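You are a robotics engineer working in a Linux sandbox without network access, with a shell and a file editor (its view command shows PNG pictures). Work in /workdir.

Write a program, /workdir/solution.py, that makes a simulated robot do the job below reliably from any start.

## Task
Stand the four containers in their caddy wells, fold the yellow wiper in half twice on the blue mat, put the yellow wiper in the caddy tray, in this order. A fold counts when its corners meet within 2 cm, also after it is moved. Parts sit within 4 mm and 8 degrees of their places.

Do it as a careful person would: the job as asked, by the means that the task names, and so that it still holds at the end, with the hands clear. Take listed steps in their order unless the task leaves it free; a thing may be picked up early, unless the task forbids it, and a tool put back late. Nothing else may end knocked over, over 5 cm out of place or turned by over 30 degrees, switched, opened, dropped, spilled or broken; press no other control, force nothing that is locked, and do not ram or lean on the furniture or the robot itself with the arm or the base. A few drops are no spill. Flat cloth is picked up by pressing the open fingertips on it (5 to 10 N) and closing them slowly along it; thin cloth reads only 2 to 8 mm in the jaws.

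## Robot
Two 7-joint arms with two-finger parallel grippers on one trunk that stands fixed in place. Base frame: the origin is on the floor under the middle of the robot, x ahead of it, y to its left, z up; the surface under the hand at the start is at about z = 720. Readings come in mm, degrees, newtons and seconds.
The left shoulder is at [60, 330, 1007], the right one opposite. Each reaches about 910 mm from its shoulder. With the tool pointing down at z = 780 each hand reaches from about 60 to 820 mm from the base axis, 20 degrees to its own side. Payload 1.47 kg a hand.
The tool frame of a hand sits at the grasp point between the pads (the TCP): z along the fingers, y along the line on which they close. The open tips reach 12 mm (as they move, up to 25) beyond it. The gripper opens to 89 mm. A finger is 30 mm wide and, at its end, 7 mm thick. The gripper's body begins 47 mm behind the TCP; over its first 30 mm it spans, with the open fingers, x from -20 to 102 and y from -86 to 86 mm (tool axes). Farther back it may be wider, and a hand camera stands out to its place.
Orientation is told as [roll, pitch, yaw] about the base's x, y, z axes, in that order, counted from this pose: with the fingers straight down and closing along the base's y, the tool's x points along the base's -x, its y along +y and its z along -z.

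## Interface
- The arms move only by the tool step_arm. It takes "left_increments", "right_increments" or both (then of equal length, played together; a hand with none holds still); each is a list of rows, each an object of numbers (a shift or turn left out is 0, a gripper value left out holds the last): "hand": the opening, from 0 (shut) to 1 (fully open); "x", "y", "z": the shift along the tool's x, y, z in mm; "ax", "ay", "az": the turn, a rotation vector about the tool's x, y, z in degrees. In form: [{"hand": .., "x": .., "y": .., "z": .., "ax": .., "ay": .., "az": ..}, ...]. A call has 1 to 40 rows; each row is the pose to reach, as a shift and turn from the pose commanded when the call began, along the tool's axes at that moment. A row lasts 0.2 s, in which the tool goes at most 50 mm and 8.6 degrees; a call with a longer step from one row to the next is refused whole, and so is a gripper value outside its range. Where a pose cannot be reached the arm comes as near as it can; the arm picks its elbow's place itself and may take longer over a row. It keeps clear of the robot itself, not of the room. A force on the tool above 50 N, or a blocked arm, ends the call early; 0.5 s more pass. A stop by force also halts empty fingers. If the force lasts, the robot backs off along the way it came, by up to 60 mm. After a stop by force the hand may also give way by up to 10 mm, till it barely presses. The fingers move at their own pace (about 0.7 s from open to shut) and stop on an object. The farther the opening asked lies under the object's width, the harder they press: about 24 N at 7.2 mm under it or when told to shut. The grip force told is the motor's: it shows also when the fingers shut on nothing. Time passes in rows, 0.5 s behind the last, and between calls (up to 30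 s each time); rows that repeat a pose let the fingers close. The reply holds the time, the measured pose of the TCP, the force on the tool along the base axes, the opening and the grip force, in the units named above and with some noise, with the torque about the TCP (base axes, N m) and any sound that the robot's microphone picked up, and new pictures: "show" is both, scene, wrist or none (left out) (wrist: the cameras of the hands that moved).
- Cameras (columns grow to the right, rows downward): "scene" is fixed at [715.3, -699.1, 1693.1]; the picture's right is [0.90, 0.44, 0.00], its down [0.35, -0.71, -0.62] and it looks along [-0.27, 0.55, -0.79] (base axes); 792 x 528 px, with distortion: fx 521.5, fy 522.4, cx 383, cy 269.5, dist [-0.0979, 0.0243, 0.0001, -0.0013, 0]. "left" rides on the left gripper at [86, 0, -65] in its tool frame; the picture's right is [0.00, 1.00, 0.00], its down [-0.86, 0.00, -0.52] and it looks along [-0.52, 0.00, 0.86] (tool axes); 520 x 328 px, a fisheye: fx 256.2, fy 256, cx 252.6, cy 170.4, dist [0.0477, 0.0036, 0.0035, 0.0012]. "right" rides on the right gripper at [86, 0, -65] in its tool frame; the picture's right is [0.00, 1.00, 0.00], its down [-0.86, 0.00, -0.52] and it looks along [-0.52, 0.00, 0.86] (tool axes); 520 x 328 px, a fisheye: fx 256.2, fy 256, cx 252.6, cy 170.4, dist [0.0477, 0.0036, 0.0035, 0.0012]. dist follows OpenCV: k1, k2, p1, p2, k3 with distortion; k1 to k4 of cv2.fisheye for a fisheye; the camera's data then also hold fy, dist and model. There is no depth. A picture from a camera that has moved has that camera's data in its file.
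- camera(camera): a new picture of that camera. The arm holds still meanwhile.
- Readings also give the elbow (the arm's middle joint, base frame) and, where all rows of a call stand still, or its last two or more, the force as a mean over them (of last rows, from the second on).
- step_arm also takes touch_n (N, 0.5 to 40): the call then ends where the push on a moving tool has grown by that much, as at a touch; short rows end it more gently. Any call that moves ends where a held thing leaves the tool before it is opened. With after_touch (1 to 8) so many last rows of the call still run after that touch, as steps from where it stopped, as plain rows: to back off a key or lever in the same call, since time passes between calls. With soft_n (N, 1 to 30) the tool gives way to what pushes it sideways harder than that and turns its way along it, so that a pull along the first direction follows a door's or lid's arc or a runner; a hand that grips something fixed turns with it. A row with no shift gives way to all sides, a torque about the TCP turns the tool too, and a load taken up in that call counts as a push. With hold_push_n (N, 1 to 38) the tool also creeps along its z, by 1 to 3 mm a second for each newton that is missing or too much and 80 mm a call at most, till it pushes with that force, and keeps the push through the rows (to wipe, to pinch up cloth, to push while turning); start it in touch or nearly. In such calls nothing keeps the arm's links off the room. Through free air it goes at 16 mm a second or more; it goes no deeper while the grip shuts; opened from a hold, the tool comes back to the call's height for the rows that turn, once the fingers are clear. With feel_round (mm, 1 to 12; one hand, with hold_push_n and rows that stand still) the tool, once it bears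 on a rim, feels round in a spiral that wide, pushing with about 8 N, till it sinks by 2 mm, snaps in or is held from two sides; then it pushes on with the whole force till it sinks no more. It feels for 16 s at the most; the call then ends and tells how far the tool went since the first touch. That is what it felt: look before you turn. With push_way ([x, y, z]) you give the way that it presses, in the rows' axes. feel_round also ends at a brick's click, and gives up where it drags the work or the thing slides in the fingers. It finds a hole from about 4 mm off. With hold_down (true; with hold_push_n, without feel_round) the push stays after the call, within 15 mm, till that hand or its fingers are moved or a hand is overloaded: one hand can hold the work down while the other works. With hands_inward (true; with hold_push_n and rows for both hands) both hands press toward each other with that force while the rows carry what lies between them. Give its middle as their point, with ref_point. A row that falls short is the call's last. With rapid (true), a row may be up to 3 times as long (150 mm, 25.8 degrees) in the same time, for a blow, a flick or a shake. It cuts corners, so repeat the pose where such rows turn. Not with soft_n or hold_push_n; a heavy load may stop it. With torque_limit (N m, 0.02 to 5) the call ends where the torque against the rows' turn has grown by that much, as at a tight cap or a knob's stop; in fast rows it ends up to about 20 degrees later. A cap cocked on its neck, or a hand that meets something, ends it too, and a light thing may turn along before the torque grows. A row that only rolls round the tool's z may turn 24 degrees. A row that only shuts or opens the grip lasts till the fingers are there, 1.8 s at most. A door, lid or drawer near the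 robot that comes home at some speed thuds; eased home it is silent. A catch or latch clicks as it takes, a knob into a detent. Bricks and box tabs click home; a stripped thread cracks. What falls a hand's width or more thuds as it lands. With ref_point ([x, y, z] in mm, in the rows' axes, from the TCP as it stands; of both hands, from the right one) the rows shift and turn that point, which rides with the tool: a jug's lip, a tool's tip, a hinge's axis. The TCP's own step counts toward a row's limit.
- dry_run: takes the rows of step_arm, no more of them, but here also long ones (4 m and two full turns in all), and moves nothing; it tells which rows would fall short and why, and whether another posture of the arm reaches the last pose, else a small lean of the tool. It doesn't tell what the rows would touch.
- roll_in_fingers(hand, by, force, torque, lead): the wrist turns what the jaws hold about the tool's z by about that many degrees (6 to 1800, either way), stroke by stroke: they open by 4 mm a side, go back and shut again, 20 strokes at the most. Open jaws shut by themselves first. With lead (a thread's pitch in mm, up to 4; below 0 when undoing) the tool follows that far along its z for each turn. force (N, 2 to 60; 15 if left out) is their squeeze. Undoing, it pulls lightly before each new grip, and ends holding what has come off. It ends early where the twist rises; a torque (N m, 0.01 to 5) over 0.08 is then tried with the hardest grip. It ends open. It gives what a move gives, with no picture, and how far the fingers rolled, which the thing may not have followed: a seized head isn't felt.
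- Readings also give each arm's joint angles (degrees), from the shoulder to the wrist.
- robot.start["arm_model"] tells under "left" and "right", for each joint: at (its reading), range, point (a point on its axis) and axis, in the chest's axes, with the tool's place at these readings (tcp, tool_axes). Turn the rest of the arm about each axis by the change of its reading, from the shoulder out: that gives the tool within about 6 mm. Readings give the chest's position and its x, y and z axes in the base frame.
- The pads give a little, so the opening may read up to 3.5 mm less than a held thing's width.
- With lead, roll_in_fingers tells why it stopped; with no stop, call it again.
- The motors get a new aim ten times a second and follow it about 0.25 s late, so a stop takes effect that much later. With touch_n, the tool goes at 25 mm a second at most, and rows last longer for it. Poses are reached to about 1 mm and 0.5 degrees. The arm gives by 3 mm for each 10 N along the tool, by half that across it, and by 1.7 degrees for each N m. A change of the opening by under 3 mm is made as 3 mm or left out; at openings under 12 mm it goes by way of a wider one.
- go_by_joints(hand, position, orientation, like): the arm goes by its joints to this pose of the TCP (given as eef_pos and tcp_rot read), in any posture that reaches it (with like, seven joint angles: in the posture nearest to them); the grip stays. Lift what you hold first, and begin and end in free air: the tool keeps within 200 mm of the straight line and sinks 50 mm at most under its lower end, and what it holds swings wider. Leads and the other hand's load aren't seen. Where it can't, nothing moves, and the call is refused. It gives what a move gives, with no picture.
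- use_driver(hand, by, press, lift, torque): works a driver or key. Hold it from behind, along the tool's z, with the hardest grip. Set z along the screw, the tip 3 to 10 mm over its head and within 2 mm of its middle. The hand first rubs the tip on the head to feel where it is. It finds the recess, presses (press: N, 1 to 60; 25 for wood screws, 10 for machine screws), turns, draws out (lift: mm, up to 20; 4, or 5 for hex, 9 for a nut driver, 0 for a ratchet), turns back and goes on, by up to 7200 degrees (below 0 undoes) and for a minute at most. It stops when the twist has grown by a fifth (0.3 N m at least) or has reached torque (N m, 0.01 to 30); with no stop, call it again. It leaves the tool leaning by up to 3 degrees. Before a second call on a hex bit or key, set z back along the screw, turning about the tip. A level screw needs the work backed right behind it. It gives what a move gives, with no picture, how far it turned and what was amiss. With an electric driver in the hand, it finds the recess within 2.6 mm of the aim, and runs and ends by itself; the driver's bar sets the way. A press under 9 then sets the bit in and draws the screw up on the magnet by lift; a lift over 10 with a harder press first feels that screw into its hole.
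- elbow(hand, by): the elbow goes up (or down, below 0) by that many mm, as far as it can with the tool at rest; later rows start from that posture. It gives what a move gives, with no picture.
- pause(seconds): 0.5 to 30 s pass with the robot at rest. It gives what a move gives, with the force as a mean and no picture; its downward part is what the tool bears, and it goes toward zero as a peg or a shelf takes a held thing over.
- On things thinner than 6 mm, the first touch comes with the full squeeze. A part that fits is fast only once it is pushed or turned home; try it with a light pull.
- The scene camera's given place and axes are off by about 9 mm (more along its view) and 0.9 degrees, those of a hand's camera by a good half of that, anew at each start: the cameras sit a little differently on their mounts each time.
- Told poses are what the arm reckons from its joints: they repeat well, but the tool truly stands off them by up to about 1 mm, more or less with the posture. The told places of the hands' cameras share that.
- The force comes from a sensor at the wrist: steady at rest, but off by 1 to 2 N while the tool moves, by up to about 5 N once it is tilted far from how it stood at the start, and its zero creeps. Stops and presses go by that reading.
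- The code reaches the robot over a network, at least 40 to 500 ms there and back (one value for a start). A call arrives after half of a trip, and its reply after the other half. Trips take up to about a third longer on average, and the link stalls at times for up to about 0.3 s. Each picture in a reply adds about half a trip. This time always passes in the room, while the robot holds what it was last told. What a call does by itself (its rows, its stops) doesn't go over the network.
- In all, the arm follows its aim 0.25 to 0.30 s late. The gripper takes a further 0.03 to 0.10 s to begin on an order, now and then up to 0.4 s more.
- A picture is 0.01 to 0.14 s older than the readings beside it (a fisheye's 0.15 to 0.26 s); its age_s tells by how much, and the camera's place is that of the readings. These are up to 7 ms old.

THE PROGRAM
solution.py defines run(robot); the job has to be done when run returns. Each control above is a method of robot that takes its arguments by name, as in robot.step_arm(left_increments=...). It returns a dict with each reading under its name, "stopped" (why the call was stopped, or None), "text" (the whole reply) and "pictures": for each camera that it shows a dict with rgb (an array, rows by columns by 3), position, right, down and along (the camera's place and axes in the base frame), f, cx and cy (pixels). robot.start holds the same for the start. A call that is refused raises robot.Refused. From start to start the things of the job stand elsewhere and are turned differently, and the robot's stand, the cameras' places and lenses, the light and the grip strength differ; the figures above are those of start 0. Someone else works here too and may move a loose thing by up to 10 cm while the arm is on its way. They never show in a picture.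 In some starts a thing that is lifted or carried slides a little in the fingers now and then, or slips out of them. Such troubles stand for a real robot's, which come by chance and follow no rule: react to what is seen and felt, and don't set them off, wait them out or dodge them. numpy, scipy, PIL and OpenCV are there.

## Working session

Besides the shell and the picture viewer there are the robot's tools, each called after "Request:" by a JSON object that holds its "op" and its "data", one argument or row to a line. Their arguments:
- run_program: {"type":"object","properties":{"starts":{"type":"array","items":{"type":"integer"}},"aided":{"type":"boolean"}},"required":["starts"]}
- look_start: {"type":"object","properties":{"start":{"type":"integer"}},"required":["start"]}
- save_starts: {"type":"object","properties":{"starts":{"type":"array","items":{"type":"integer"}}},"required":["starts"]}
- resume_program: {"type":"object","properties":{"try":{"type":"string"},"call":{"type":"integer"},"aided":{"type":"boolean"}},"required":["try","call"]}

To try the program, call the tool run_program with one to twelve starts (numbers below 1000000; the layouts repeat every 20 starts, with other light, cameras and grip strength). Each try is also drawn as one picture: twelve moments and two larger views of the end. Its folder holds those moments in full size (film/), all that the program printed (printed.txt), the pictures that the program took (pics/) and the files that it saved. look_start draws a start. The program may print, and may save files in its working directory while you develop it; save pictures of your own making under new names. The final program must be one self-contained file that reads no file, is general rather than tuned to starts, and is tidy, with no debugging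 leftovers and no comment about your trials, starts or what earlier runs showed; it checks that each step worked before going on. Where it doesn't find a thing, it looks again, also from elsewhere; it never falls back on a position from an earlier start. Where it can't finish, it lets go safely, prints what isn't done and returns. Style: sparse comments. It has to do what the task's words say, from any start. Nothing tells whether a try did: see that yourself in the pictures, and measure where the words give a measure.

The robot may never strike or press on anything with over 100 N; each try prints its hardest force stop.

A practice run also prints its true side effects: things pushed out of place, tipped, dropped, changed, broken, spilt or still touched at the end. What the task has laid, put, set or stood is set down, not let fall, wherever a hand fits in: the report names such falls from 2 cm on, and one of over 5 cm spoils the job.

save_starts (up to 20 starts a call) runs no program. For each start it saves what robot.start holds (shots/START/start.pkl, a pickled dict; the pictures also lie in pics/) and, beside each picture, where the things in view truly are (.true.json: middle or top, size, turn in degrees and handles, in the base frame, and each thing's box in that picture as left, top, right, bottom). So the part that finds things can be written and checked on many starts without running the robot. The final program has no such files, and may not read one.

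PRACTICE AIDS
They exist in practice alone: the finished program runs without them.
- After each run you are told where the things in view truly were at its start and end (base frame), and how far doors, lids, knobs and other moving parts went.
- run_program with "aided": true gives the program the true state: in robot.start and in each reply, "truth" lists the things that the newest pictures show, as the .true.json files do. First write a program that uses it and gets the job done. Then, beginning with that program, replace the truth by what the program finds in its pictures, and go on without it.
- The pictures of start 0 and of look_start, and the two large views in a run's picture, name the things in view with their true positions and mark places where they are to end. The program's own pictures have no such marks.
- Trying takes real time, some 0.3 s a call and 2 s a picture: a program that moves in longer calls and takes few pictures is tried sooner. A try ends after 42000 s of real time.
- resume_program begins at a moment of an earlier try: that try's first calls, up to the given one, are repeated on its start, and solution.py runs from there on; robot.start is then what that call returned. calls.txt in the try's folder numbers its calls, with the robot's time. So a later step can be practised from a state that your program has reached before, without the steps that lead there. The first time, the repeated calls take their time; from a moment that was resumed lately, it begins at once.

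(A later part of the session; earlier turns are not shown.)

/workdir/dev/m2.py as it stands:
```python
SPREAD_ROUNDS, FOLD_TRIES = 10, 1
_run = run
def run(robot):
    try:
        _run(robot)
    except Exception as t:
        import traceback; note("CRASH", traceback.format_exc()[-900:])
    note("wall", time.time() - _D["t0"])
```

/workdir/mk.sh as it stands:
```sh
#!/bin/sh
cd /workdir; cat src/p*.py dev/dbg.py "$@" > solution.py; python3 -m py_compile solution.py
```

```bash
cd /workdir && cat src/p4_cloth.py | sed -n 1,520p
```

```text
# ---------------------------------------------------------------- the wiper

PINCH_OPENING, ONE_LAYER = 44.0, 2.9
HANG_HEIGHT = 312.0
SPREAD_ROUNDS, FOLD_TRIES = 12, 6

# The fingertips of both hands, on a line that runs from the right to the left one. `left` and `right` are the yaws
# counted from that line, so that 0 and 180 have the cameras face each other; `lean` tips the fingers across the line
# and `splay` toward each other.
Pair = namedtuple("Pair", "x y line gap height left right lean splay", defaults=(0.0, 0.0))

# A place to take the wiper: `out` points away from the cloth, `belief` is how likely it is one of its own corners.
Hold = namedtuple("Hold", "tip out depth belief")


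def pair_poses(pair):
    poses = {}
    for hand in HANDS:
        out = SIDE[hand] * heading(pair.line)
        upright = over_mat(pair[:2] + pair.gap / 2 * out, pair.height, pair.line + getattr(pair, hand))
        poses[hand] = tilted(upright, pair.lean * heading(pair.line - 90) - pair.splay * out)
    return poses


def pair_of(left, right):
    middle, across = (fingertips(left) + fingertips(right)) / 2, (fingertips(left) - fingertips(right))[:2]
    line = wrap(bearing(across) - 90) + 90
    return Pair(*middle[:2], line, norm(across), middle[2] - MAT_Z, left.yaw - line, right.yaw - line)


def shifted(pair, ahead, **changes):
    """The pair, moved across its line."""
    x, y = np.array(pair[:2]) + ahead * heading(pair.line - 90)
    return pair._replace(x=x, y=y, **changes)


def splay_for(gap):
    return 0.3 * max(236 - gap, 0)


def hands_apart(poses):
    """Whether two upright hands, each taken as four discs, keep clear of each other and of the other arm."""
    for hand, other in itertools.permutations(HANDS):
        arm = np.linspace(SHOULDER[other][:2], poses[other][:2], 20)
        if norm(arm - poses[hand][:2]).min() < 0.6 * (arm_span(other, poses[other]) - 350):
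            return False
    centres, radii = np.array([(0, 0), (-68, 0), (0, 62), (0, -62)]), np.array([60, 44, 30, 30])
    left, right = (pose[:2] + turned(centres, pose.yaw) for pose in poses.values())
    return (norm(left[:, None] - right) > radii[:, None] + radii).all()


class Wiper:
    """Looks at the wiper and handles it with one hand or both."""

    def __init__(self, bench):
        self.bench, self.arms = bench, bench.arms
        self.spot = bench.heap.mean(0) if len(bench.heap) else np.array([bench.middle, 0.0])
        self.near_edge = bench.middle - MAT_DEPTH / 2
        bench.heap = np.zeros((0, 2))

    @property
    def lane(self):
        """The y at which the open wiper lies clear of the caddy."""
        return max(0.0, self.bench.obstacles()[:, 1].max() + 224)

    def look(self, hands=HANDS):
        """The wiper's outline, from over its middle."""
        elsewhere = [np.array([self.bench.middle - 30, y]) for y in (-250, 300, 30)]
        for attempt in range(7):
            options = [(h, view_pose(self.spot, 400 + 10 * attempt, yaw)) for h in hands for yaw in (180, 150, 210)]
            hand, pose = max(options, key=lambda o: min(reach_margin(*o), 40) - 0.1 * abs(o[1].yaw - 180) - SIDE[o[0]])
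            self.make_room([OTHER[hand]], self.spot[1])
            view = self.bench.look_from({hand: within_reach(hand, pose)})[hand]
            try:
                outline = Outline(view, self.spot, self.near_edge, self.bench.ground(self.spot) + 2)
            except Trouble:
                if not elsewhere:
                    raise
                self.spot = elsewhere.pop()
                continue
            shift, self.spot = norm(outline.middle - self.spot), outline.middle
            show(outline)  #D
            if shift < 90 and (outline.whole or attempt > 2):
                return outline
        raise Trouble("the wiper cannot be seen whole")

    def make_room(self, hands, y):
        """Take these hands well to their own sides of y."""
        aside = {h: self.arms.pose(h)._replace(x=400, y=y + 350 * SIDE[h], z=980, pitch=0, roll=0) for h in hands
                 if SIDE[h] * (self.arms.pose(h).y - y) < 330}
        self.arms.rise(aside, TRAVEL_Z)
        if aside:
            self.arms.move({h: p._replace(yaw=azimuth(h, p) + 180 + np.clip(wrist_turn(h, p), -110, 110))
                            for h, p in aside.items()}, speed=240)

    def held(self, hand):
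        return 0.7 < self.arms.width(hand) < 16

    def can_touch(self, hand, pose, opening=PINCH_OPENING):
        bench = self.bench
        return (reachable(hand, pose, 8, 150) and pose.x > self.near_edge + 8
                and bench.clearance([pose], opening, bench.obstacles())[0] > 4)

    def can_take(self, pair):
        return all(self.can_touch(h, pose) for h, pose in pair_poses(pair).items())

    def reach_down(self, poses, opening):
        """Bring the fingertips to poses just over the wiper, from above."""
        arms = self.arms
        over = {h: p._replace(z=TRAVEL_Z) for h, p in poses.items()}
        if len(poses) == 2:
            pair = pair_of(*over.values())
            over = pair_poses(pair._replace(gap=max(pair.gap, 250)))
        arms.rise(poses, TRAVEL_Z)
        arms.go({h: within_reach(h, p) for h, p in over.items()}, opening=opening, speed=240)
        arms.go({h: p._replace(z=p.z + 45) for h, p in poses.items()})
        arms.go(poses, speed=90)

    def press(self, hands, push):
        """Press the fingertips down and close them slowly."""
        arms = self.arms
        for _ in range(3):
            start = max(arms.width(h) for h in hands)
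            ramp = np.r_[[start] * 4, np.arange(start - 7, 13, -7), 0]
            if not arms.send({h: [{"hand": min(float(w) / JAW_SPAN, 1.0)} for w in ramp] for h in hands}, hold_push_n=push):
                break
        if min(arms.read(h, "gripper_force") for h in hands) < 12:
            arms.grip(hands, 0)
        note("  press", {h: (arms.width(h), float(arms.pose(h).z)) for h in hands})  #D

    def pinch(self, poses, opening=PINCH_OPENING, push=8):
        self.reach_down(poses, opening)
        self.press(poses, push)
        if not all(self.held(h) for h in poses):
            raise Trouble("the fingers gathered no cloth")

    def draw(self, hand, poses, speed=80.0):
        """Move one hand through these poses, holding the wiper."""
        for pose in poses:
            self.arms.go({hand: within_reach(hand, pose)}, speed=speed)
            if not self.held(hand):
                raise Trouble("the wiper slipped out")

    def pair(self):
        return pair_of(*(self.arms.pose(h) for h in HANDS))

    def sweep(self, pairs, speed=110.0, hands=HANDS):
        """Move the hands through these places, holding the wiper."""
        tracks = {h: [] for h in hands}
        for a, b in zip(np.array(pairs), np.array(pairs[1:])):
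            way = Pair(*(b - a))
            turn = max(abs(way.line + way.left), abs(way.line + way.right), abs(way.line)) + norm(way[-2:])
            steps = int(np.ceil(max(norm([way.x, way.y, way.gap, way.height]) / (0.2 * speed), turn / 6, 1)))
            for share in np.linspace(0, 1, steps + 1)[1:]:
                for hand in hands:
                    tracks[hand].append(within_reach(hand, pair_poses(Pair(*(a + (b - a) * share)))[hand]))
        self.spot = np.array(pairs[-1][:2])
        if self.arms.play(tracks) or not all(self.held(h) for h in hands):
            raise Trouble("the wiper slipped out")
        if any(norm(self.arms.read(h, "eef_pos") - tracks[h][-1][:3]) > 14 for h in hands):
            raise Trouble("the hands fell short")

    def over_the_edge(self, hang, low):
        """The way down in front of the bench and back over its edge, which wipes out hems and pleats."""
        back = hang._replace(x=self.near_edge - 45, line=90, lean=-22)
        return [back, back._replace(height=low), shifted(back, 150, height=min(low, 70))]

    def release(self, hands, opening=22.0):
        self.arms.grip(hands, opening)
        self.arms.rise(hands, TRAVEL_Z)

    def let_go(self):
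        """Draw whatever is still held down onto the mat and open the hands."""
        arms = self.arms
        holding = [h for h in HANDS if self.held(h) and arms.pose(h).z > 790]
        free = [h for h in HANDS if h not in holding]
        if free:
            self.release(free, PINCH_OPENING)
        if holding:
            poses = {h: arms.pose(h) for h in holding}
            middle = np.mean([fingertips(p) for p in poses.values()], 0)
            shift = np.array([min(self.bench.middle, 560), self.lane + 60]) - middle[:2]
            shift = shift * min(1, (middle[2] - MAT_Z) / max(norm(shift), 1))
            self.make_room(free, middle[1] + shift[1] / 2)
            arms.move({h: within_reach(h, Pose(*(p[:2] + shift), 765, *p[3:])) for h, p in poses.items()}, speed=110)
            self.spot = middle[:2] + shift / 2
            self.release(holding, PINCH_OPENING)
        arms.park(HANDS)


class Spreading:
    """Lays the wiper out hand over hand.

    Hung from one corner and any other place and then drawn onto the mat, it trails a neighbouring corner.
    The hand at the first corner keeps its hold while the other one takes that second corner.
    """

    def __init__(self, wiper):
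        self.wiper, self.arms, self.bench = wiper, wiper.arms, wiper.bench
        self.chance = np.random.default_rng(0)
        self.holding = {}
        self.misses = 0

    @staticmethod
    def holds(outline):
        """The tips of the outline, and places along it that are no corner."""
        points = outline.points
        found = [Hold(c.tip, bearing(-c.legs.sum(0)), 18, c.quality + 0.4 * (c.tip[0] < points[:, 0].min() + 25))
                 for c in outline.corners()]
        normals = bearing((np.roll(points, -20, 0) - np.roll(points, 20, 0)).T) - 90
        return found + [Hold(p, out, 24, 0.0) for p, out in zip(points[::30], normals[::30])
                        if outline.at(outline.depth, [p - 24 * heading(out)])[0] > 17]

    def grips(self, hand, hold):
        """The poses in which this hand can take a hold, with its camera over the cloth."""
        spot = hold.tip - (hold.depth + 6 * self.misses) * heading(hold.out)
        poses = (wound(hand, over_mat(spot, 8, hold.out + turn)) for turn in (0, 20, -20, 40, -40))
        return (pose for pose in poses if self.wiper.can_touch(hand, pose))

    def first_grip(self, outline, near):
        """A grip on a side of the wiper, some way from this point."""
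        holds = sorted(self.holds(outline), key=lambda hold: (hold.belief > 0, abs(norm(hold.tip - near) - 80)))
        return next(((hand, 0.0, pose) for hold in holds for hand in HANDS[::1 if hold.tip[1] > 0 else -1]
                     for pose in self.grips(hand, hold)), None)

    def next_grip(self, outline, anchor):
        """The free hand's grip on what is most likely the corner next to the one that is held."""
        hand, held = OTHER[anchor], self.arms.pose(anchor)

        def worth(hold):
            distance = norm(hold.tip - held[:2])
            return hold.belief - max(distance - 340, 0) / 80 - max(250 - distance, 0) / 300 + 0.04 * self.chance.normal()

        for hold in sorted(self.holds(outline), key=worth, reverse=True):
            for pose in self.grips(hand, hold):
                span = np.subtract(pose[:2], held[:2])
                if norm(span) > 145 and SIDE[hand] * span[1] > 0 and hands_apart({hand: pose, anchor: held}):
                    note("  HOLD", hand, hold.tip, hold.out, float(hold.belief), "span", norm(span), "true", nearest_true(hold.tip))  #D
                    return hand, hold.belief, pose
        return None

    def take(self, grip):
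        """Tells whether the fingers have gathered cloth."""
        if grip is None or self.misses > 3:
            raise Trouble("the wiper cannot be taken where it lies")
        hand, belief, pose = grip
        if not self.holding:
            self.arms.park([OTHER[hand]])
        self.wiper.reach_down({hand: pose}, PINCH_OPENING)
        self.wiper.press([hand], 7)
        if not self.wiper.held(hand):
            self.misses += 1
            self.wiper.release([hand], PINCH_OPENING)
            return False
        self.misses = 0
        self.holding = {hand: belief, **{h: 0.5 * earlier for h, earlier in self.holding.items()}}
        return True

    def stretch(self, pair):
        """Draw the hands apart till the cloth between them is taut."""
        def pull():
            return (self.arms.read("right", "force") - self.arms.read("left", "force"))[:2] @ heading(pair.line) / 2
        slack = pull()
        while pull() - slack < 0.9 and pair.gap < 385:
            wider = pair._replace(gap=pair.gap + (6 if 245 < pair.gap < 285 else 10))
            self.wiper.sweep([pair, wider], 60)
            pair = wider
        note("  stretch", pair.gap, pull(), slack)  #D
        return pair._replace(gap=pair.gap - 7)

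    def hang(self):
        """Lift the wiper so that it hangs free, and taut where both hands hold it."""
        wiper = self.wiper
        hang = Pair(wiper.near_edge / 2 + 280, wiper.lane + 80, 90, 260, HANG_HEIGHT, 0, 180)
        newest = next(iter(self.holding))
        if len(self.holding) == 1:
            wiper.draw(newest, [self.arms.pose(newest)._replace(z=MAT_Z + 400), pair_poses(hang)[newest]], 150)
            return hang
        take = wiper.pair()
        gap, inward = take.gap - 15, getattr(hang, newest)
        high = take._replace(x=np.clip(take.x, 400, 560), height=190, gap=gap, splay=splay_for(gap))
        hang = hang._replace(gap=gap, splay=high.splay, **{newest: np.clip(getattr(take, newest), inward - 40, inward + 40)})
        wiper.sweep([take, take._replace(height=50, splay=high.splay), high, hang], 130)
        return self.stretch(hang)

    def lay(self, hang, anchor):
        """Draw the hanging wiper over the bench's edge onto the mat."""
        wiper = self.wiper
        right = wiper.lane + (55 if anchor == "right" else max(140 - hang.gap, -85))
        start = hang._replace(y=right + hang.gap / 2, splay=splay_for(hang.gap))
        end = start._replace(x=min(wiper.near_edge + 325, 725), height=20)
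        wiper.sweep([hang, *wiper.over_the_edge(start, 120), end], hands=self.holding)
        wiper.spot = np.array(shifted(end, -135)[:2])
        return end

    def put_down(self, hand, end):
        """Let go of a hold, brushing it outward so that it comes to lie flat."""
        self.arms.grip([hand], 11 + self.arms.width(hand))
        clear = pair_poses(shifted(end, 24, gap=end.gap + 48, height=12))[hand]
        self.arms.move({hand: within_reach(hand, clear)}, speed=40)
        self.wiper.release([hand], 34)
        del self.holding[hand]

    def draw_aside(self, anchor):
        """Swing the trailing end toward the free hand, and leave the cloth slack."""
        side, tip = SIDE[anchor], fingertips(self.arms.pose(anchor))[:2]
        self.wiper.draw(anchor, [over_mat(tip + shift, 20, 180 - 125 * side) for shift in ((-15, 170 * side), (-27, 153 * side))])

    def look_beside(self, anchor):
        wiper, hand = self.wiper, OTHER[anchor]
        spot = np.array([wiper.near_edge + 150, self.arms.pose(anchor).y - 240 * SIDE[anchor]])
        view = self.bench.look_from({hand: within_reach(hand, view_pose(spot, 400, 180))})[hand]
        outline = Outline(view, spot, wiper.near_edge)
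        show(outline)  #D
        return outline

    def midline(self, outline):
        """The pair at both ends of the middle line, if the wiper lies flat from a whole near edge to well beyond it."""
        tips = sorted((c.tip for c in outline.corners() if c.quality > 0.4), key=lambda tip: tip[0])[:2]
        if len(tips) < 2 or abs(norm(tips[0] - tips[1]) - CLOTH) > 9:
            return None
        tips.sort(key=lambda tip: -tip[1])
        ends = []
        for tip, way in zip(tips, (-1, 1)):
            side = np.roll(outline.points, -norm(outline.points - tip).argmin(), 0)[::way]
            ends.append([side[np.argmax(norm(side - tip) > length)] for length in (CLOTH / 2 - 1, 205)])
        (left, _), (right, _) = ends
        take = Pair(*(left + right) / 2, bearing(left - right), norm(left - right) - 28, 8, 180, 180)
        note("  midline?", norm(tips[0] - tips[1]), norm(np.subtract(*ends)), np.array(take))  #D
        flat = np.all(np.abs(norm(np.subtract(*ends)) - CLOTH + 8) < (12, 20))
        return take if flat and self.wiper.can_take(take) else None

    def round(self, near):
        """Take a new hold and lay the wiper out again, unless it is ready to be folded."""
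        if self.holding:
            anchor, = self.holding
            grip = self.next_grip(self.look_beside(anchor), anchor)
        else:
            outline = self.wiper.look()
            if take := self.midline(outline):
                return take
            grip = self.first_grip(outline, self.chance.choice(outline.points) if near is None else near)
        if self.take(grip):
            hang, anchor = self.hang(), max(self.holding, key=self.holding.get)
            peek("hang")  #D
            end = self.lay(hang, anchor)
            if len(self.holding) == 2:
                self.put_down(OTHER[anchor], end)
                if 225 < end.gap < 300 and self.midline(self.look_beside(anchor)):
                    self.put_down(anchor, end)
            if self.holding:
                self.draw_aside(anchor)
        return None

    def run(self, near):
        """Spread the wiper, beginning near a point if one is given; gives the pair that takes it for the first fold."""
        self.holding, self.misses = {}, 0
        for count in range(SPREAD_ROUNDS):
            note("ROUND", count, "t", self.arms.state["t"], self.holding)  #D
            try:
                if take := self.round(None if count else near):
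                    return take
            except Trouble as trouble:
                note("TROUBLE", str(trouble), self.arms.state["t"]); dump(self.arms)  #D
                print(f"Taking the wiper anew, since {trouble}.")
                self.holding, self.misses = {}, 0
                self.wiper.let_go()
        raise Trouble("the wiper does not lie flat")


class Folding:
    """Folds the wiper in half by lifting it at both ends of the fold line and laying the halves down together."""

    def __init__(self, wiper):
        self.wiper, self.arms = wiper, wiper.arms

    def first(self, take):
        """Leaves a strip that points away from the robot, with the fold on its right."""
        wiper = self.wiper
        wiper.pinch(pair_poses(take))
        hang = take._replace(height=158, gap=CLOTH - 30)
        wiper.sweep([wiper.pair(), hang], 80)
        peek("fold hang")  #D
        radius, pivot = 228, max(wiper.lane - 20, wiper.near_edge - 320)
        high, low, _ = wiper.over_the_edge(hang._replace(y=pivot + radius), 55)
        arc = [Pair(*((low.x, pivot) + radius * heading(line)), line, *low[3:]) for line in np.linspace(90, 12, 14)]
        end = shifted(arc[-1], 50, height=12, lean=-25)
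        wiper.sweep([hang, high, low], 120)
        wiper.sweep([*arc, end], 90)
        wiper.release(HANDS)
        wiper.spot = np.array(shifted(end, -62)[:2])

    def raise_ridge(self, pose, across):
        """Pinch the folded side, and lift it so that both layers rise in one ridge across the strip."""
        arms = self.arms
        for opening in (52, 60, 76, None):
            if opening is None:
                raise Trouble("the fingers did not get both layers")
            arms.go({"right": pose._replace(z=800)}, opening=opening)
            arms.go({"right": pose}, speed=90)
            self.wiper.press(["right"], 7)
            if arms.width("right") > ONE_LAYER:
                break
            arms.grip(["right"], 22)
        self.wiper.draw("right", [tilted(over_mat(pose[:2], height, pose.yaw), 10 * across) for height in (40, 14)], 50)

    def off_middle(self, turn):
        """How far the middle between the strip's open corners lies beyond the left fingers."""
        tip = fingertips(self.arms.pose("left"))[:2]
        grid = plane_grid([0, 0], (185, 70), 1.0)
        points = grid[is_cloth(self.wiper.bench.look("left"), lift(tip + turned(grid, turn), MAT_Z + 2)) > 0]
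        if len(points) < 3000:
            raise Trouble("the wiper is not where it was laid")
        corners = points[(points @ heading(np.array([50, 130]))).argmax(0)]
        tell("off_middle %s true %s" % (corners[:, 0], along_true(tip, turn)))  #D
        return corners[:, 0].mean()

    def pinch_ridge(self, pose, turn):
        """Close the left hand on the open end of the ridge, so that both halves are equally long."""
        arms = self.arms
        for opening, limit in ((44, 3), (32, 4.5), (32, 6)):
            arms.go({"left": pose._replace(z=800)}, opening=opening, rest=2)
            pose = Pose(*(pose[:2] + np.clip(self.off_middle(turn), -15, 15) * heading(turn)), *pose[2:])
            arms.go({"left": pose._replace(z=790)})
            arms.go({"left": pose}, speed=60)
            self.wiper.press(["left"], 5)
            if abs(self.off_middle(turn)) < limit and 3.2 < arms.width("left") < 5 + limit:
                return
            arms.grip(["left"], 32)
        raise Trouble("the fingers did not get both layers in the middle")

    def second(self):
        """Leaves a packet with the new fold on its far side."""
        wiper, arms = self.wiper, self.arms
        middle, turn, size = wiper.look().rectangle()
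        take = Pair(*(middle - 1.5 * heading(turn + 90)), turn + 90, size[1] - 37, 8, 180, 0)
        if np.any(np.abs(size - [CLOTH + 1, CLOTH / 2]) > 10) or not wiper.can_take(take):
            raise Trouble("the first fold is uneven")
        left, right = pair_poses(take).values()
        arms.go({"left": within_reach("left", over_mat(left[:2] + 135 * heading(take.line), 156, left.yaw)),
                 "right": within_reach("right", right._replace(z=TRAVEL_Z))}, speed=240)
        self.raise_ridge(right, heading(take.line))
        self.pinch_ridge(left, turn)
        take = wiper.pair()._replace(height=55, splay=5)
        arms.go(pair_poses(take), speed=60)
        hang = take._replace(height=158, left=180, right=0)
        wiper.sweep([take, hang], 80)
        peek("fold hang")  #D
        high, low, _ = wiper.over_the_edge(hang._replace(y=wiper.lane + 50), 55)
        wiper.sweep([hang, high, low, shifted(low, 70), shifted(low, 130, height=14, lean=-30)], 80)
        self.uncurl()

    def uncurl(self):
        """Bend the overhanging corners down with the left hand while the right one draws them onto the mat."""
        wiper, arms = self.wiper, self.arms
        y = fingertips(arms.pose("left"))[1] + 10

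        def at_edge(ahead, height, lean):
            return tilted(over_mat((wiper.near_edge + ahead + height * np.radians(lean), y), height, 270), (-lean, -3))

        peek("overhang")  #D
        lean = next((a for a in range(25) if arm_span("left", at_edge(-20, -20, a)) > 180), 25)
        arms.grip(["left"], 22)
        arms.rise(["left"], 800, speed=100)
        for ahead, height, speed in ((8, 55, 120), (8, 12, 90), (-20, 12, 50), (-20, -20, 40)):
            arms.go({"left": at_edge(ahead, height, lean)}, speed=speed, opening=0)
        wiper.bench.look("left"); tell("bent %s lean %d" % (arms.read("left", "force"), lean))  #D
        left, right = (arms.pose(h) for h in HANDS)
        arms.go({"left": left._replace(y=left.y - 85), "right": within_reach("right", right._replace(x=right.x + 90, y=right.y - 85))},
                speed=50)
        wiper.spot = fingertips(arms.pose("right"))[:2] + (-55, 55)
        wiper.release(HANDS)


class Packet:
    """The twice folded wiper. Its diagonal runs from the closed corner to the tip, where the four loose ones lie."""

    def __init__(self, wiper):
        self.wiper, self.arms, self.bench = wiper, wiper.arms, wiper.bench
        self.diagonal = 135.0
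        self.outline = self.tip = None

    def is_square(self):
        self.outline = self.wiper.look()
        _, turn, size = self.outline.rectangle()
        self.diagonal += wrap(turn + 45 - self.diagonal, 90)
        self.tip = self.outline.tips(self.diagonal).mean(0)
        note("  PACKET size", size, "diagonal", self.diagonal, "true", stack3(self))  #D
        return np.all(np.abs(size - CLOTH / 2) < 22)

    def at_tip(self, depth, height):
        return over_mat(self.tip - depth * heading(self.diagonal), height, self.diagonal)

    def measure(self, hand):
        """How far the corners are fanned out, seen from above, and how far one stands up, seen from low down."""
        bench, out, ground = self.bench, heading(self.diagonal), self.bench.ground(self.tip) + 1
        self.wiper.make_room([OTHER[hand]], self.tip[1])
        above, low = (bench.look_from({hand: within_reach(hand, pose)}, rise=False)[hand]
                      for pose in (view_pose(self.tip - 15 * out, 175, self.diagonal), self.at_tip(75, 42)))
        tips, cast = (Outline(view, self.tip, self.wiper.near_edge - 60, ground).tips(self.diagonal) for view in (above, low))
        self.tip = tips.mean(0)
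        seen = (cast @ out).max()
        curl = (seen - (tips @ out).max()) * (low.origin[2] - ground) / (seen - low.origin[:2] @ out)
        if reachable(hand, view_pose(self.tip + 90 * out, 170, self.diagonal, 35)) and self.tip[0] > 310: bench.look_from({hand: view_pose(self.tip + 90 * out, 170, self.diagonal, 35)}, rise=False)  #D
        note("  MEASURE v%d fan" % _D["n"], norm(tips[0] - tips[1]), "curl", curl, "true", stack3(self))  #D
        return norm(tips[0] - tips[1]), curl

    def gather(self, fan):
        """Push the corners together from both sides, and lift them a little so that the layers follow."""
        opening = min(fan + 50, JAW_SPAN)
        pose = self.at_tip(9, 1 - 7 * (opening > 80))
        if not self.wiper.can_touch("left", pose, opening):
            raise Trouble("the wiper's corners cannot be reached")
        self.wiper.pinch({"left": pose}, opening, 4)
        self.wiper.draw("left", [self.at_tip(3, 45), self.at_tip(-3, 3)], 60)
        self.arms.grip(["left"], 50)
        self.arms.rise(["left"], 800)
```

```bash
cd /workdir && cat src/p4_cloth.py | sed -n 520,640p; cat dev/dbg.py; ./mk.sh dev/m2.py
```

```text
    def smooth(self):
        """Stroke corners that stand up down toward the tip."""
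        for depth, height, speed in ((36, 50, 200), (36, 11, 90), (8, 8, 40)):
            self.arms.go({"left": self.at_tip(depth, height)._replace(yaw=self.diagonal + 90)}, speed=speed, opening=0)
        self.arms.send({"left": [{"z": 0.0}] * 8}, hold_push_n=1.8)
        self.arms.rise(["left"], 800)

    def tidy(self):
        """Bring the four corners together; tells whether they meet."""
        fan, curl = self.measure("left")
        for limit in (12, 13, 14, 15):
            if np.hypot(fan, curl) < limit or fan > 65:
                break
            if fan > max(curl, 9):
                self.gather(fan)
                self.measure("left")  #D
            self.smooth()
            fan, curl = self.measure("left")
        return np.hypot(fan, curl) < 17

    def store(self):
        """Draw the wiper by its closed corner low over the rim into the tray; tells whether it lies there folded."""
        wiper, bench = self.wiper, self.bench
        spot = self.outline.tips(self.diagonal + 180).mean(0) + 13 * heading(self.diagonal)
        wiper.make_room(["left"], spot[1])
        wiper.pinch({"right": over_mat(spot, 6, self.diagonal)}, 70, 4)
        wiper.draw("right", [over_mat(spot, 30, self.diagonal)], 50)
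        for goal in bench.caddy[:2] + turned([(-45, 190), (-40, -20), (-10, -58), (36, -72)], bench.caddy[2]):
            way, track = bearing(spot - goal), []
            spots = np.linspace(spot, goal, int(norm(goal - spot) / 14) + 2)
            for spot in spots[1:]:
                self.diagonal += np.degrees(norm(spots[1] - spots[0]) / 125) * np.sin(np.radians(way - self.diagonal))
                track.append(within_reach("right", tilted(over_mat(spot, 36, self.diagonal), (12, 0)), 180))
            wiper.spot = spot + 85 * heading(self.diagonal)
            if self.arms.play({"right": track}) or not wiper.held("right"):
                raise Trouble("the wiper slipped out")
        wiper.draw("right", [track[-1]._replace(z=track[-1].z - 24)], 40)
        wiper.release(["right"], 40)
        return self.is_square() and bench.in_tray(self.outline.points, -4).all() and np.hypot(*self.measure("right")) < 19


def fold_and_store(bench):
    """Tells whether the wiper lies folded in the tray; a fold that has not come out is shaken open and made again."""
    wiper = Wiper(bench)
    spreading, folding, loose = Spreading(wiper), Folding(wiper), None
    for _ in range(FOLD_TRIES):
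        try:
            take = spreading.run(loose)
            note("FLAT", wiper.arms.state["t"])  #D
            folding.first(take)
            folding.second()
            packet = Packet(wiper)
            if packet.is_square() and packet.tidy() and packet.is_square() and packet.store():
                return True
            note("REDO", wiper.arms.state["t"])  #D
            loose = packet.tip
        except Trouble as trouble:
            note("TROUBLE", str(trouble), wiper.arms.state["t"]); dump(wiper.arms)  #D
            print(f"Trying again, since {trouble}.")
            loose = None
            wiper.let_go()
    return False


# ---------------------------------------------------------------- the job

def do_job(bench, to_do):
    """Work off the steps in their order, striking each from the list once it is seen to be done."""
    for shift in (0, 70, -40, 130):
        try:
            bench.survey(shift)
            break
        except Trouble as trouble:
            print(f"Looking again, since {trouble}.")
    else:
        raise Trouble("the mat and the caddy were not found")
    containers = Containers(bench)
    containers.run()
    save_bench(bench); note("CLOTH", len(bench.seated), bench.arms.state["t"], bench.middle, bench.caddy)  #D
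    for container in bench.seated:
        del to_do[container]
    if len(bench.seated) == len(CONTAINERS) and fold_and_store(bench):
        del to_do["wiper"]
        containers.confirm()
        to_do.update({c: f"the {c.name} has left its well" for c in CONTAINERS if c not in bench.seated})


def run(robot):
    bench = Bench(robot)
    to_do = {c: f"the {c.name} does not stand in its well" for c in CONTAINERS}
    to_do["wiper"] = "the wiper does not lie folded in the tray"
    try:
        do_job(bench, to_do)
    except (Trouble, robot.Refused) as trouble:
        print(f"Giving up, since {trouble}.")
        Containers(bench).empty_hands()
    bench.arms.park(HANDS)
    note("RESULT", not to_do, bench.arms.state["t"])  #D
    print("Not done: " + "; ".join(to_do.values()) + "." if to_do else "Done.")


import pickle, time
np.set_printoptions(precision=1, suppress=True, linewidth=200)
_log = open("log.txt", "w")
_D = dict(n=0, truth={}, t0=time.time())
def note(*a):
    print(*[("%.2f" % x if isinstance(x, (float, np.floating)) else x) for x in a], file=_log, flush=True)
def keep(hand, reply, mount):
    _D["n"] += 1
    for t in reply.get("truth") or []:
        _D["truth"][t["name"]] = t
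    pickle.dump((reply["pictures"][hand], mount, reply.get("truth")), open("v%03d_%s.pkl" % (_D["n"], hand), "wb"))
def off(c, spot):
    t = _D["truth"].get(c.name)
    return "v%d" % _D["n"], (np.round(spot - t["centre"][:2], 1).tolist() if t else None)
def corners_true():
    t = _D["truth"].get("yellow wiper")
    return np.array(t["own_corners"]) if t else None
def tell(tag):
    C = corners_true()
    if C is not None:
        note("  T", tag, str(C.astype(int).tolist()).replace(" ", ""), "d", str(np.r_[norm(C - np.roll(C, -1, 0)), norm(C[:2] - C[2:])].round().astype(int).tolist()).replace(" ", ""), _D["truth"]["yellow wiper"]["lies_open"])
def peek(tag):
    if _D.get("aided"):
        r = _D["robot"].camera(camera="scene")
        for t in r.get("truth") or []:
            _D["truth"][t["name"]] = t
        tell(tag)
_look = Bench.look
def _look2(self, hand):
    _D["robot"], _D["aided"] = self.robot, "truth" in self.robot.start
    _D["view"] = _look(self, hand)
    return _D["view"]
Bench.look = _look2
def show(o):
    import sys; tag = sys._getframe(2).f_code.co_name; tag = sys._getframe(3).f_code.co_name if tag == 'look' else tag
    v = _D["view"]; c = o.middle; H = 225
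    im = np.ascontiguousarray(v.sample(v.rgb, lift(plane_grid(c, H, 1.0), 722))[::-1, ::-1, ::-1]).astype(np.uint8)
    px = lambda p: (int(round(H - (p[1] - c[1]))), int(round(H - (p[0] - c[0]))))
    for k in o.corners():
        cv2.putText(im, "%d" % (k.quality * 100), px(k.tip - 16 * k.legs.sum(0) + [-5, 10]), 0, .5, (255, 255, 255), 1)
    C = corners_true()
    for i, p in enumerate(C if C is not None else []):
        cv2.circle(im, px(p), 2, (0, 0, 255), -1); cv2.putText(im, str(i), px(p + [3, -3, 0]), 0, .5, (0, 0, 255), 1)
    cv2.putText(im, "v%d %s (%d,%d)" % (_D["n"], tag, *c), (3, 16), 0, .55, (0, 255, 0), 2)
    cv2.imwrite("c%03d.png" % _D["n"], im)
    tell("v%d %s" % (_D["n"], tag))
def save_bench(b):
    pickle.dump((b.mounts, b.middle, b.caddy, b.heap), open("bench.pkl", "wb"))
def load_bench(robot, path):
    b = Bench(robot)
    b.arms.state = robot.pause(seconds=0.5)
    b.mounts, b.middle, b.caddy, b.heap = pickle.load(open(path, "rb"))
    b.seated = set(CONTAINERS)
    _D["robot"], _D["aided"] = robot, "truth" in robot.start
    return b
def pairs_true(tag):
    C = corners_true()
    if C is not None:
        note("  P", tag, {"%d%d" % (i, j): (C[i] - C[j]).astype(int).tolist() for i in range(4) for j in range(i) if norm(C[i] - C[j]) < 70})
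def dump(arms, tag=""):
    note("  DUMP", tag, arms.state["stopped"], [l for l in arms.state["text"].split("\n") if not l.startswith(("left_", "right_", "chest", "t:", "left joints", "right joints"))])
    for h in HANDS:
        note("    ", h, np.array(arms.pose(h)), arms.read(h, "joint angles"), arms.read(h, "elbow"), arms.width(h))
def pick_case(cases, first):
    import os
    case = cases[int(os.path.basename(os.getcwd())[:3]) - first]
    note("case", case)
    return case
def short(arms):
    for l in arms.state["text"].split("\n"):
        if "out of reach" in l or "left the tool" in l or "blocked" in l:
            note("  SHORT", l.replace("out of reach, approached as far as the arm can", "")[:150], [np.round(arms.pose(h)).astype(int).tolist() for h in HANDS], "t", arms.state["t"])
def stack_true(p):
    C = corners_true()
    return None if C is None else (turned(C[:, :2] - p.tip, -p.diagonal).T.round().astype(int).tolist(), round(true_gap()))
def true_gap():
    C = corners_true()
    return norm(C[:, None] - C).max()
def closeups(p):
    if not p.bench.in_tray(p.middle, -60) and p.fan < 50 and np.all(np.abs(p.size - 148) < 28):
        for d in (-130, 0, 130):
            p.arms.move({"right": within_reach("right", view_pose(p.tip + d * heading(p.diagonal), 165, p.diagonal + 90))}, rest=2, speed=240)
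            p.bench.look("right")
        note("  closeups", _D["n"] - 2)
def my_start():
    import os
    return int(os.getcwd().split("start")[-1])
def stack3(p):
    C = corners_true()
    if C is None: return None
    d = C - C.mean(0)
    return np.vstack([turned(d[:, :2], -p.diagonal).T, C[:, 2] - 720]).round().astype(int).tolist(), round(true_gap())
def nearest_true(tip):
    C = corners_true()
    if C is None: return None
    d = norm(C[:, :2] - tip)
    return int(d.argmin()), np.sort(d)[:2].round().tolist()
def along_true(tip, turn):
    C = corners_true()
    return None if C is None else ((C[:, :2] - tip) @ heading(turn)).round().tolist()
```

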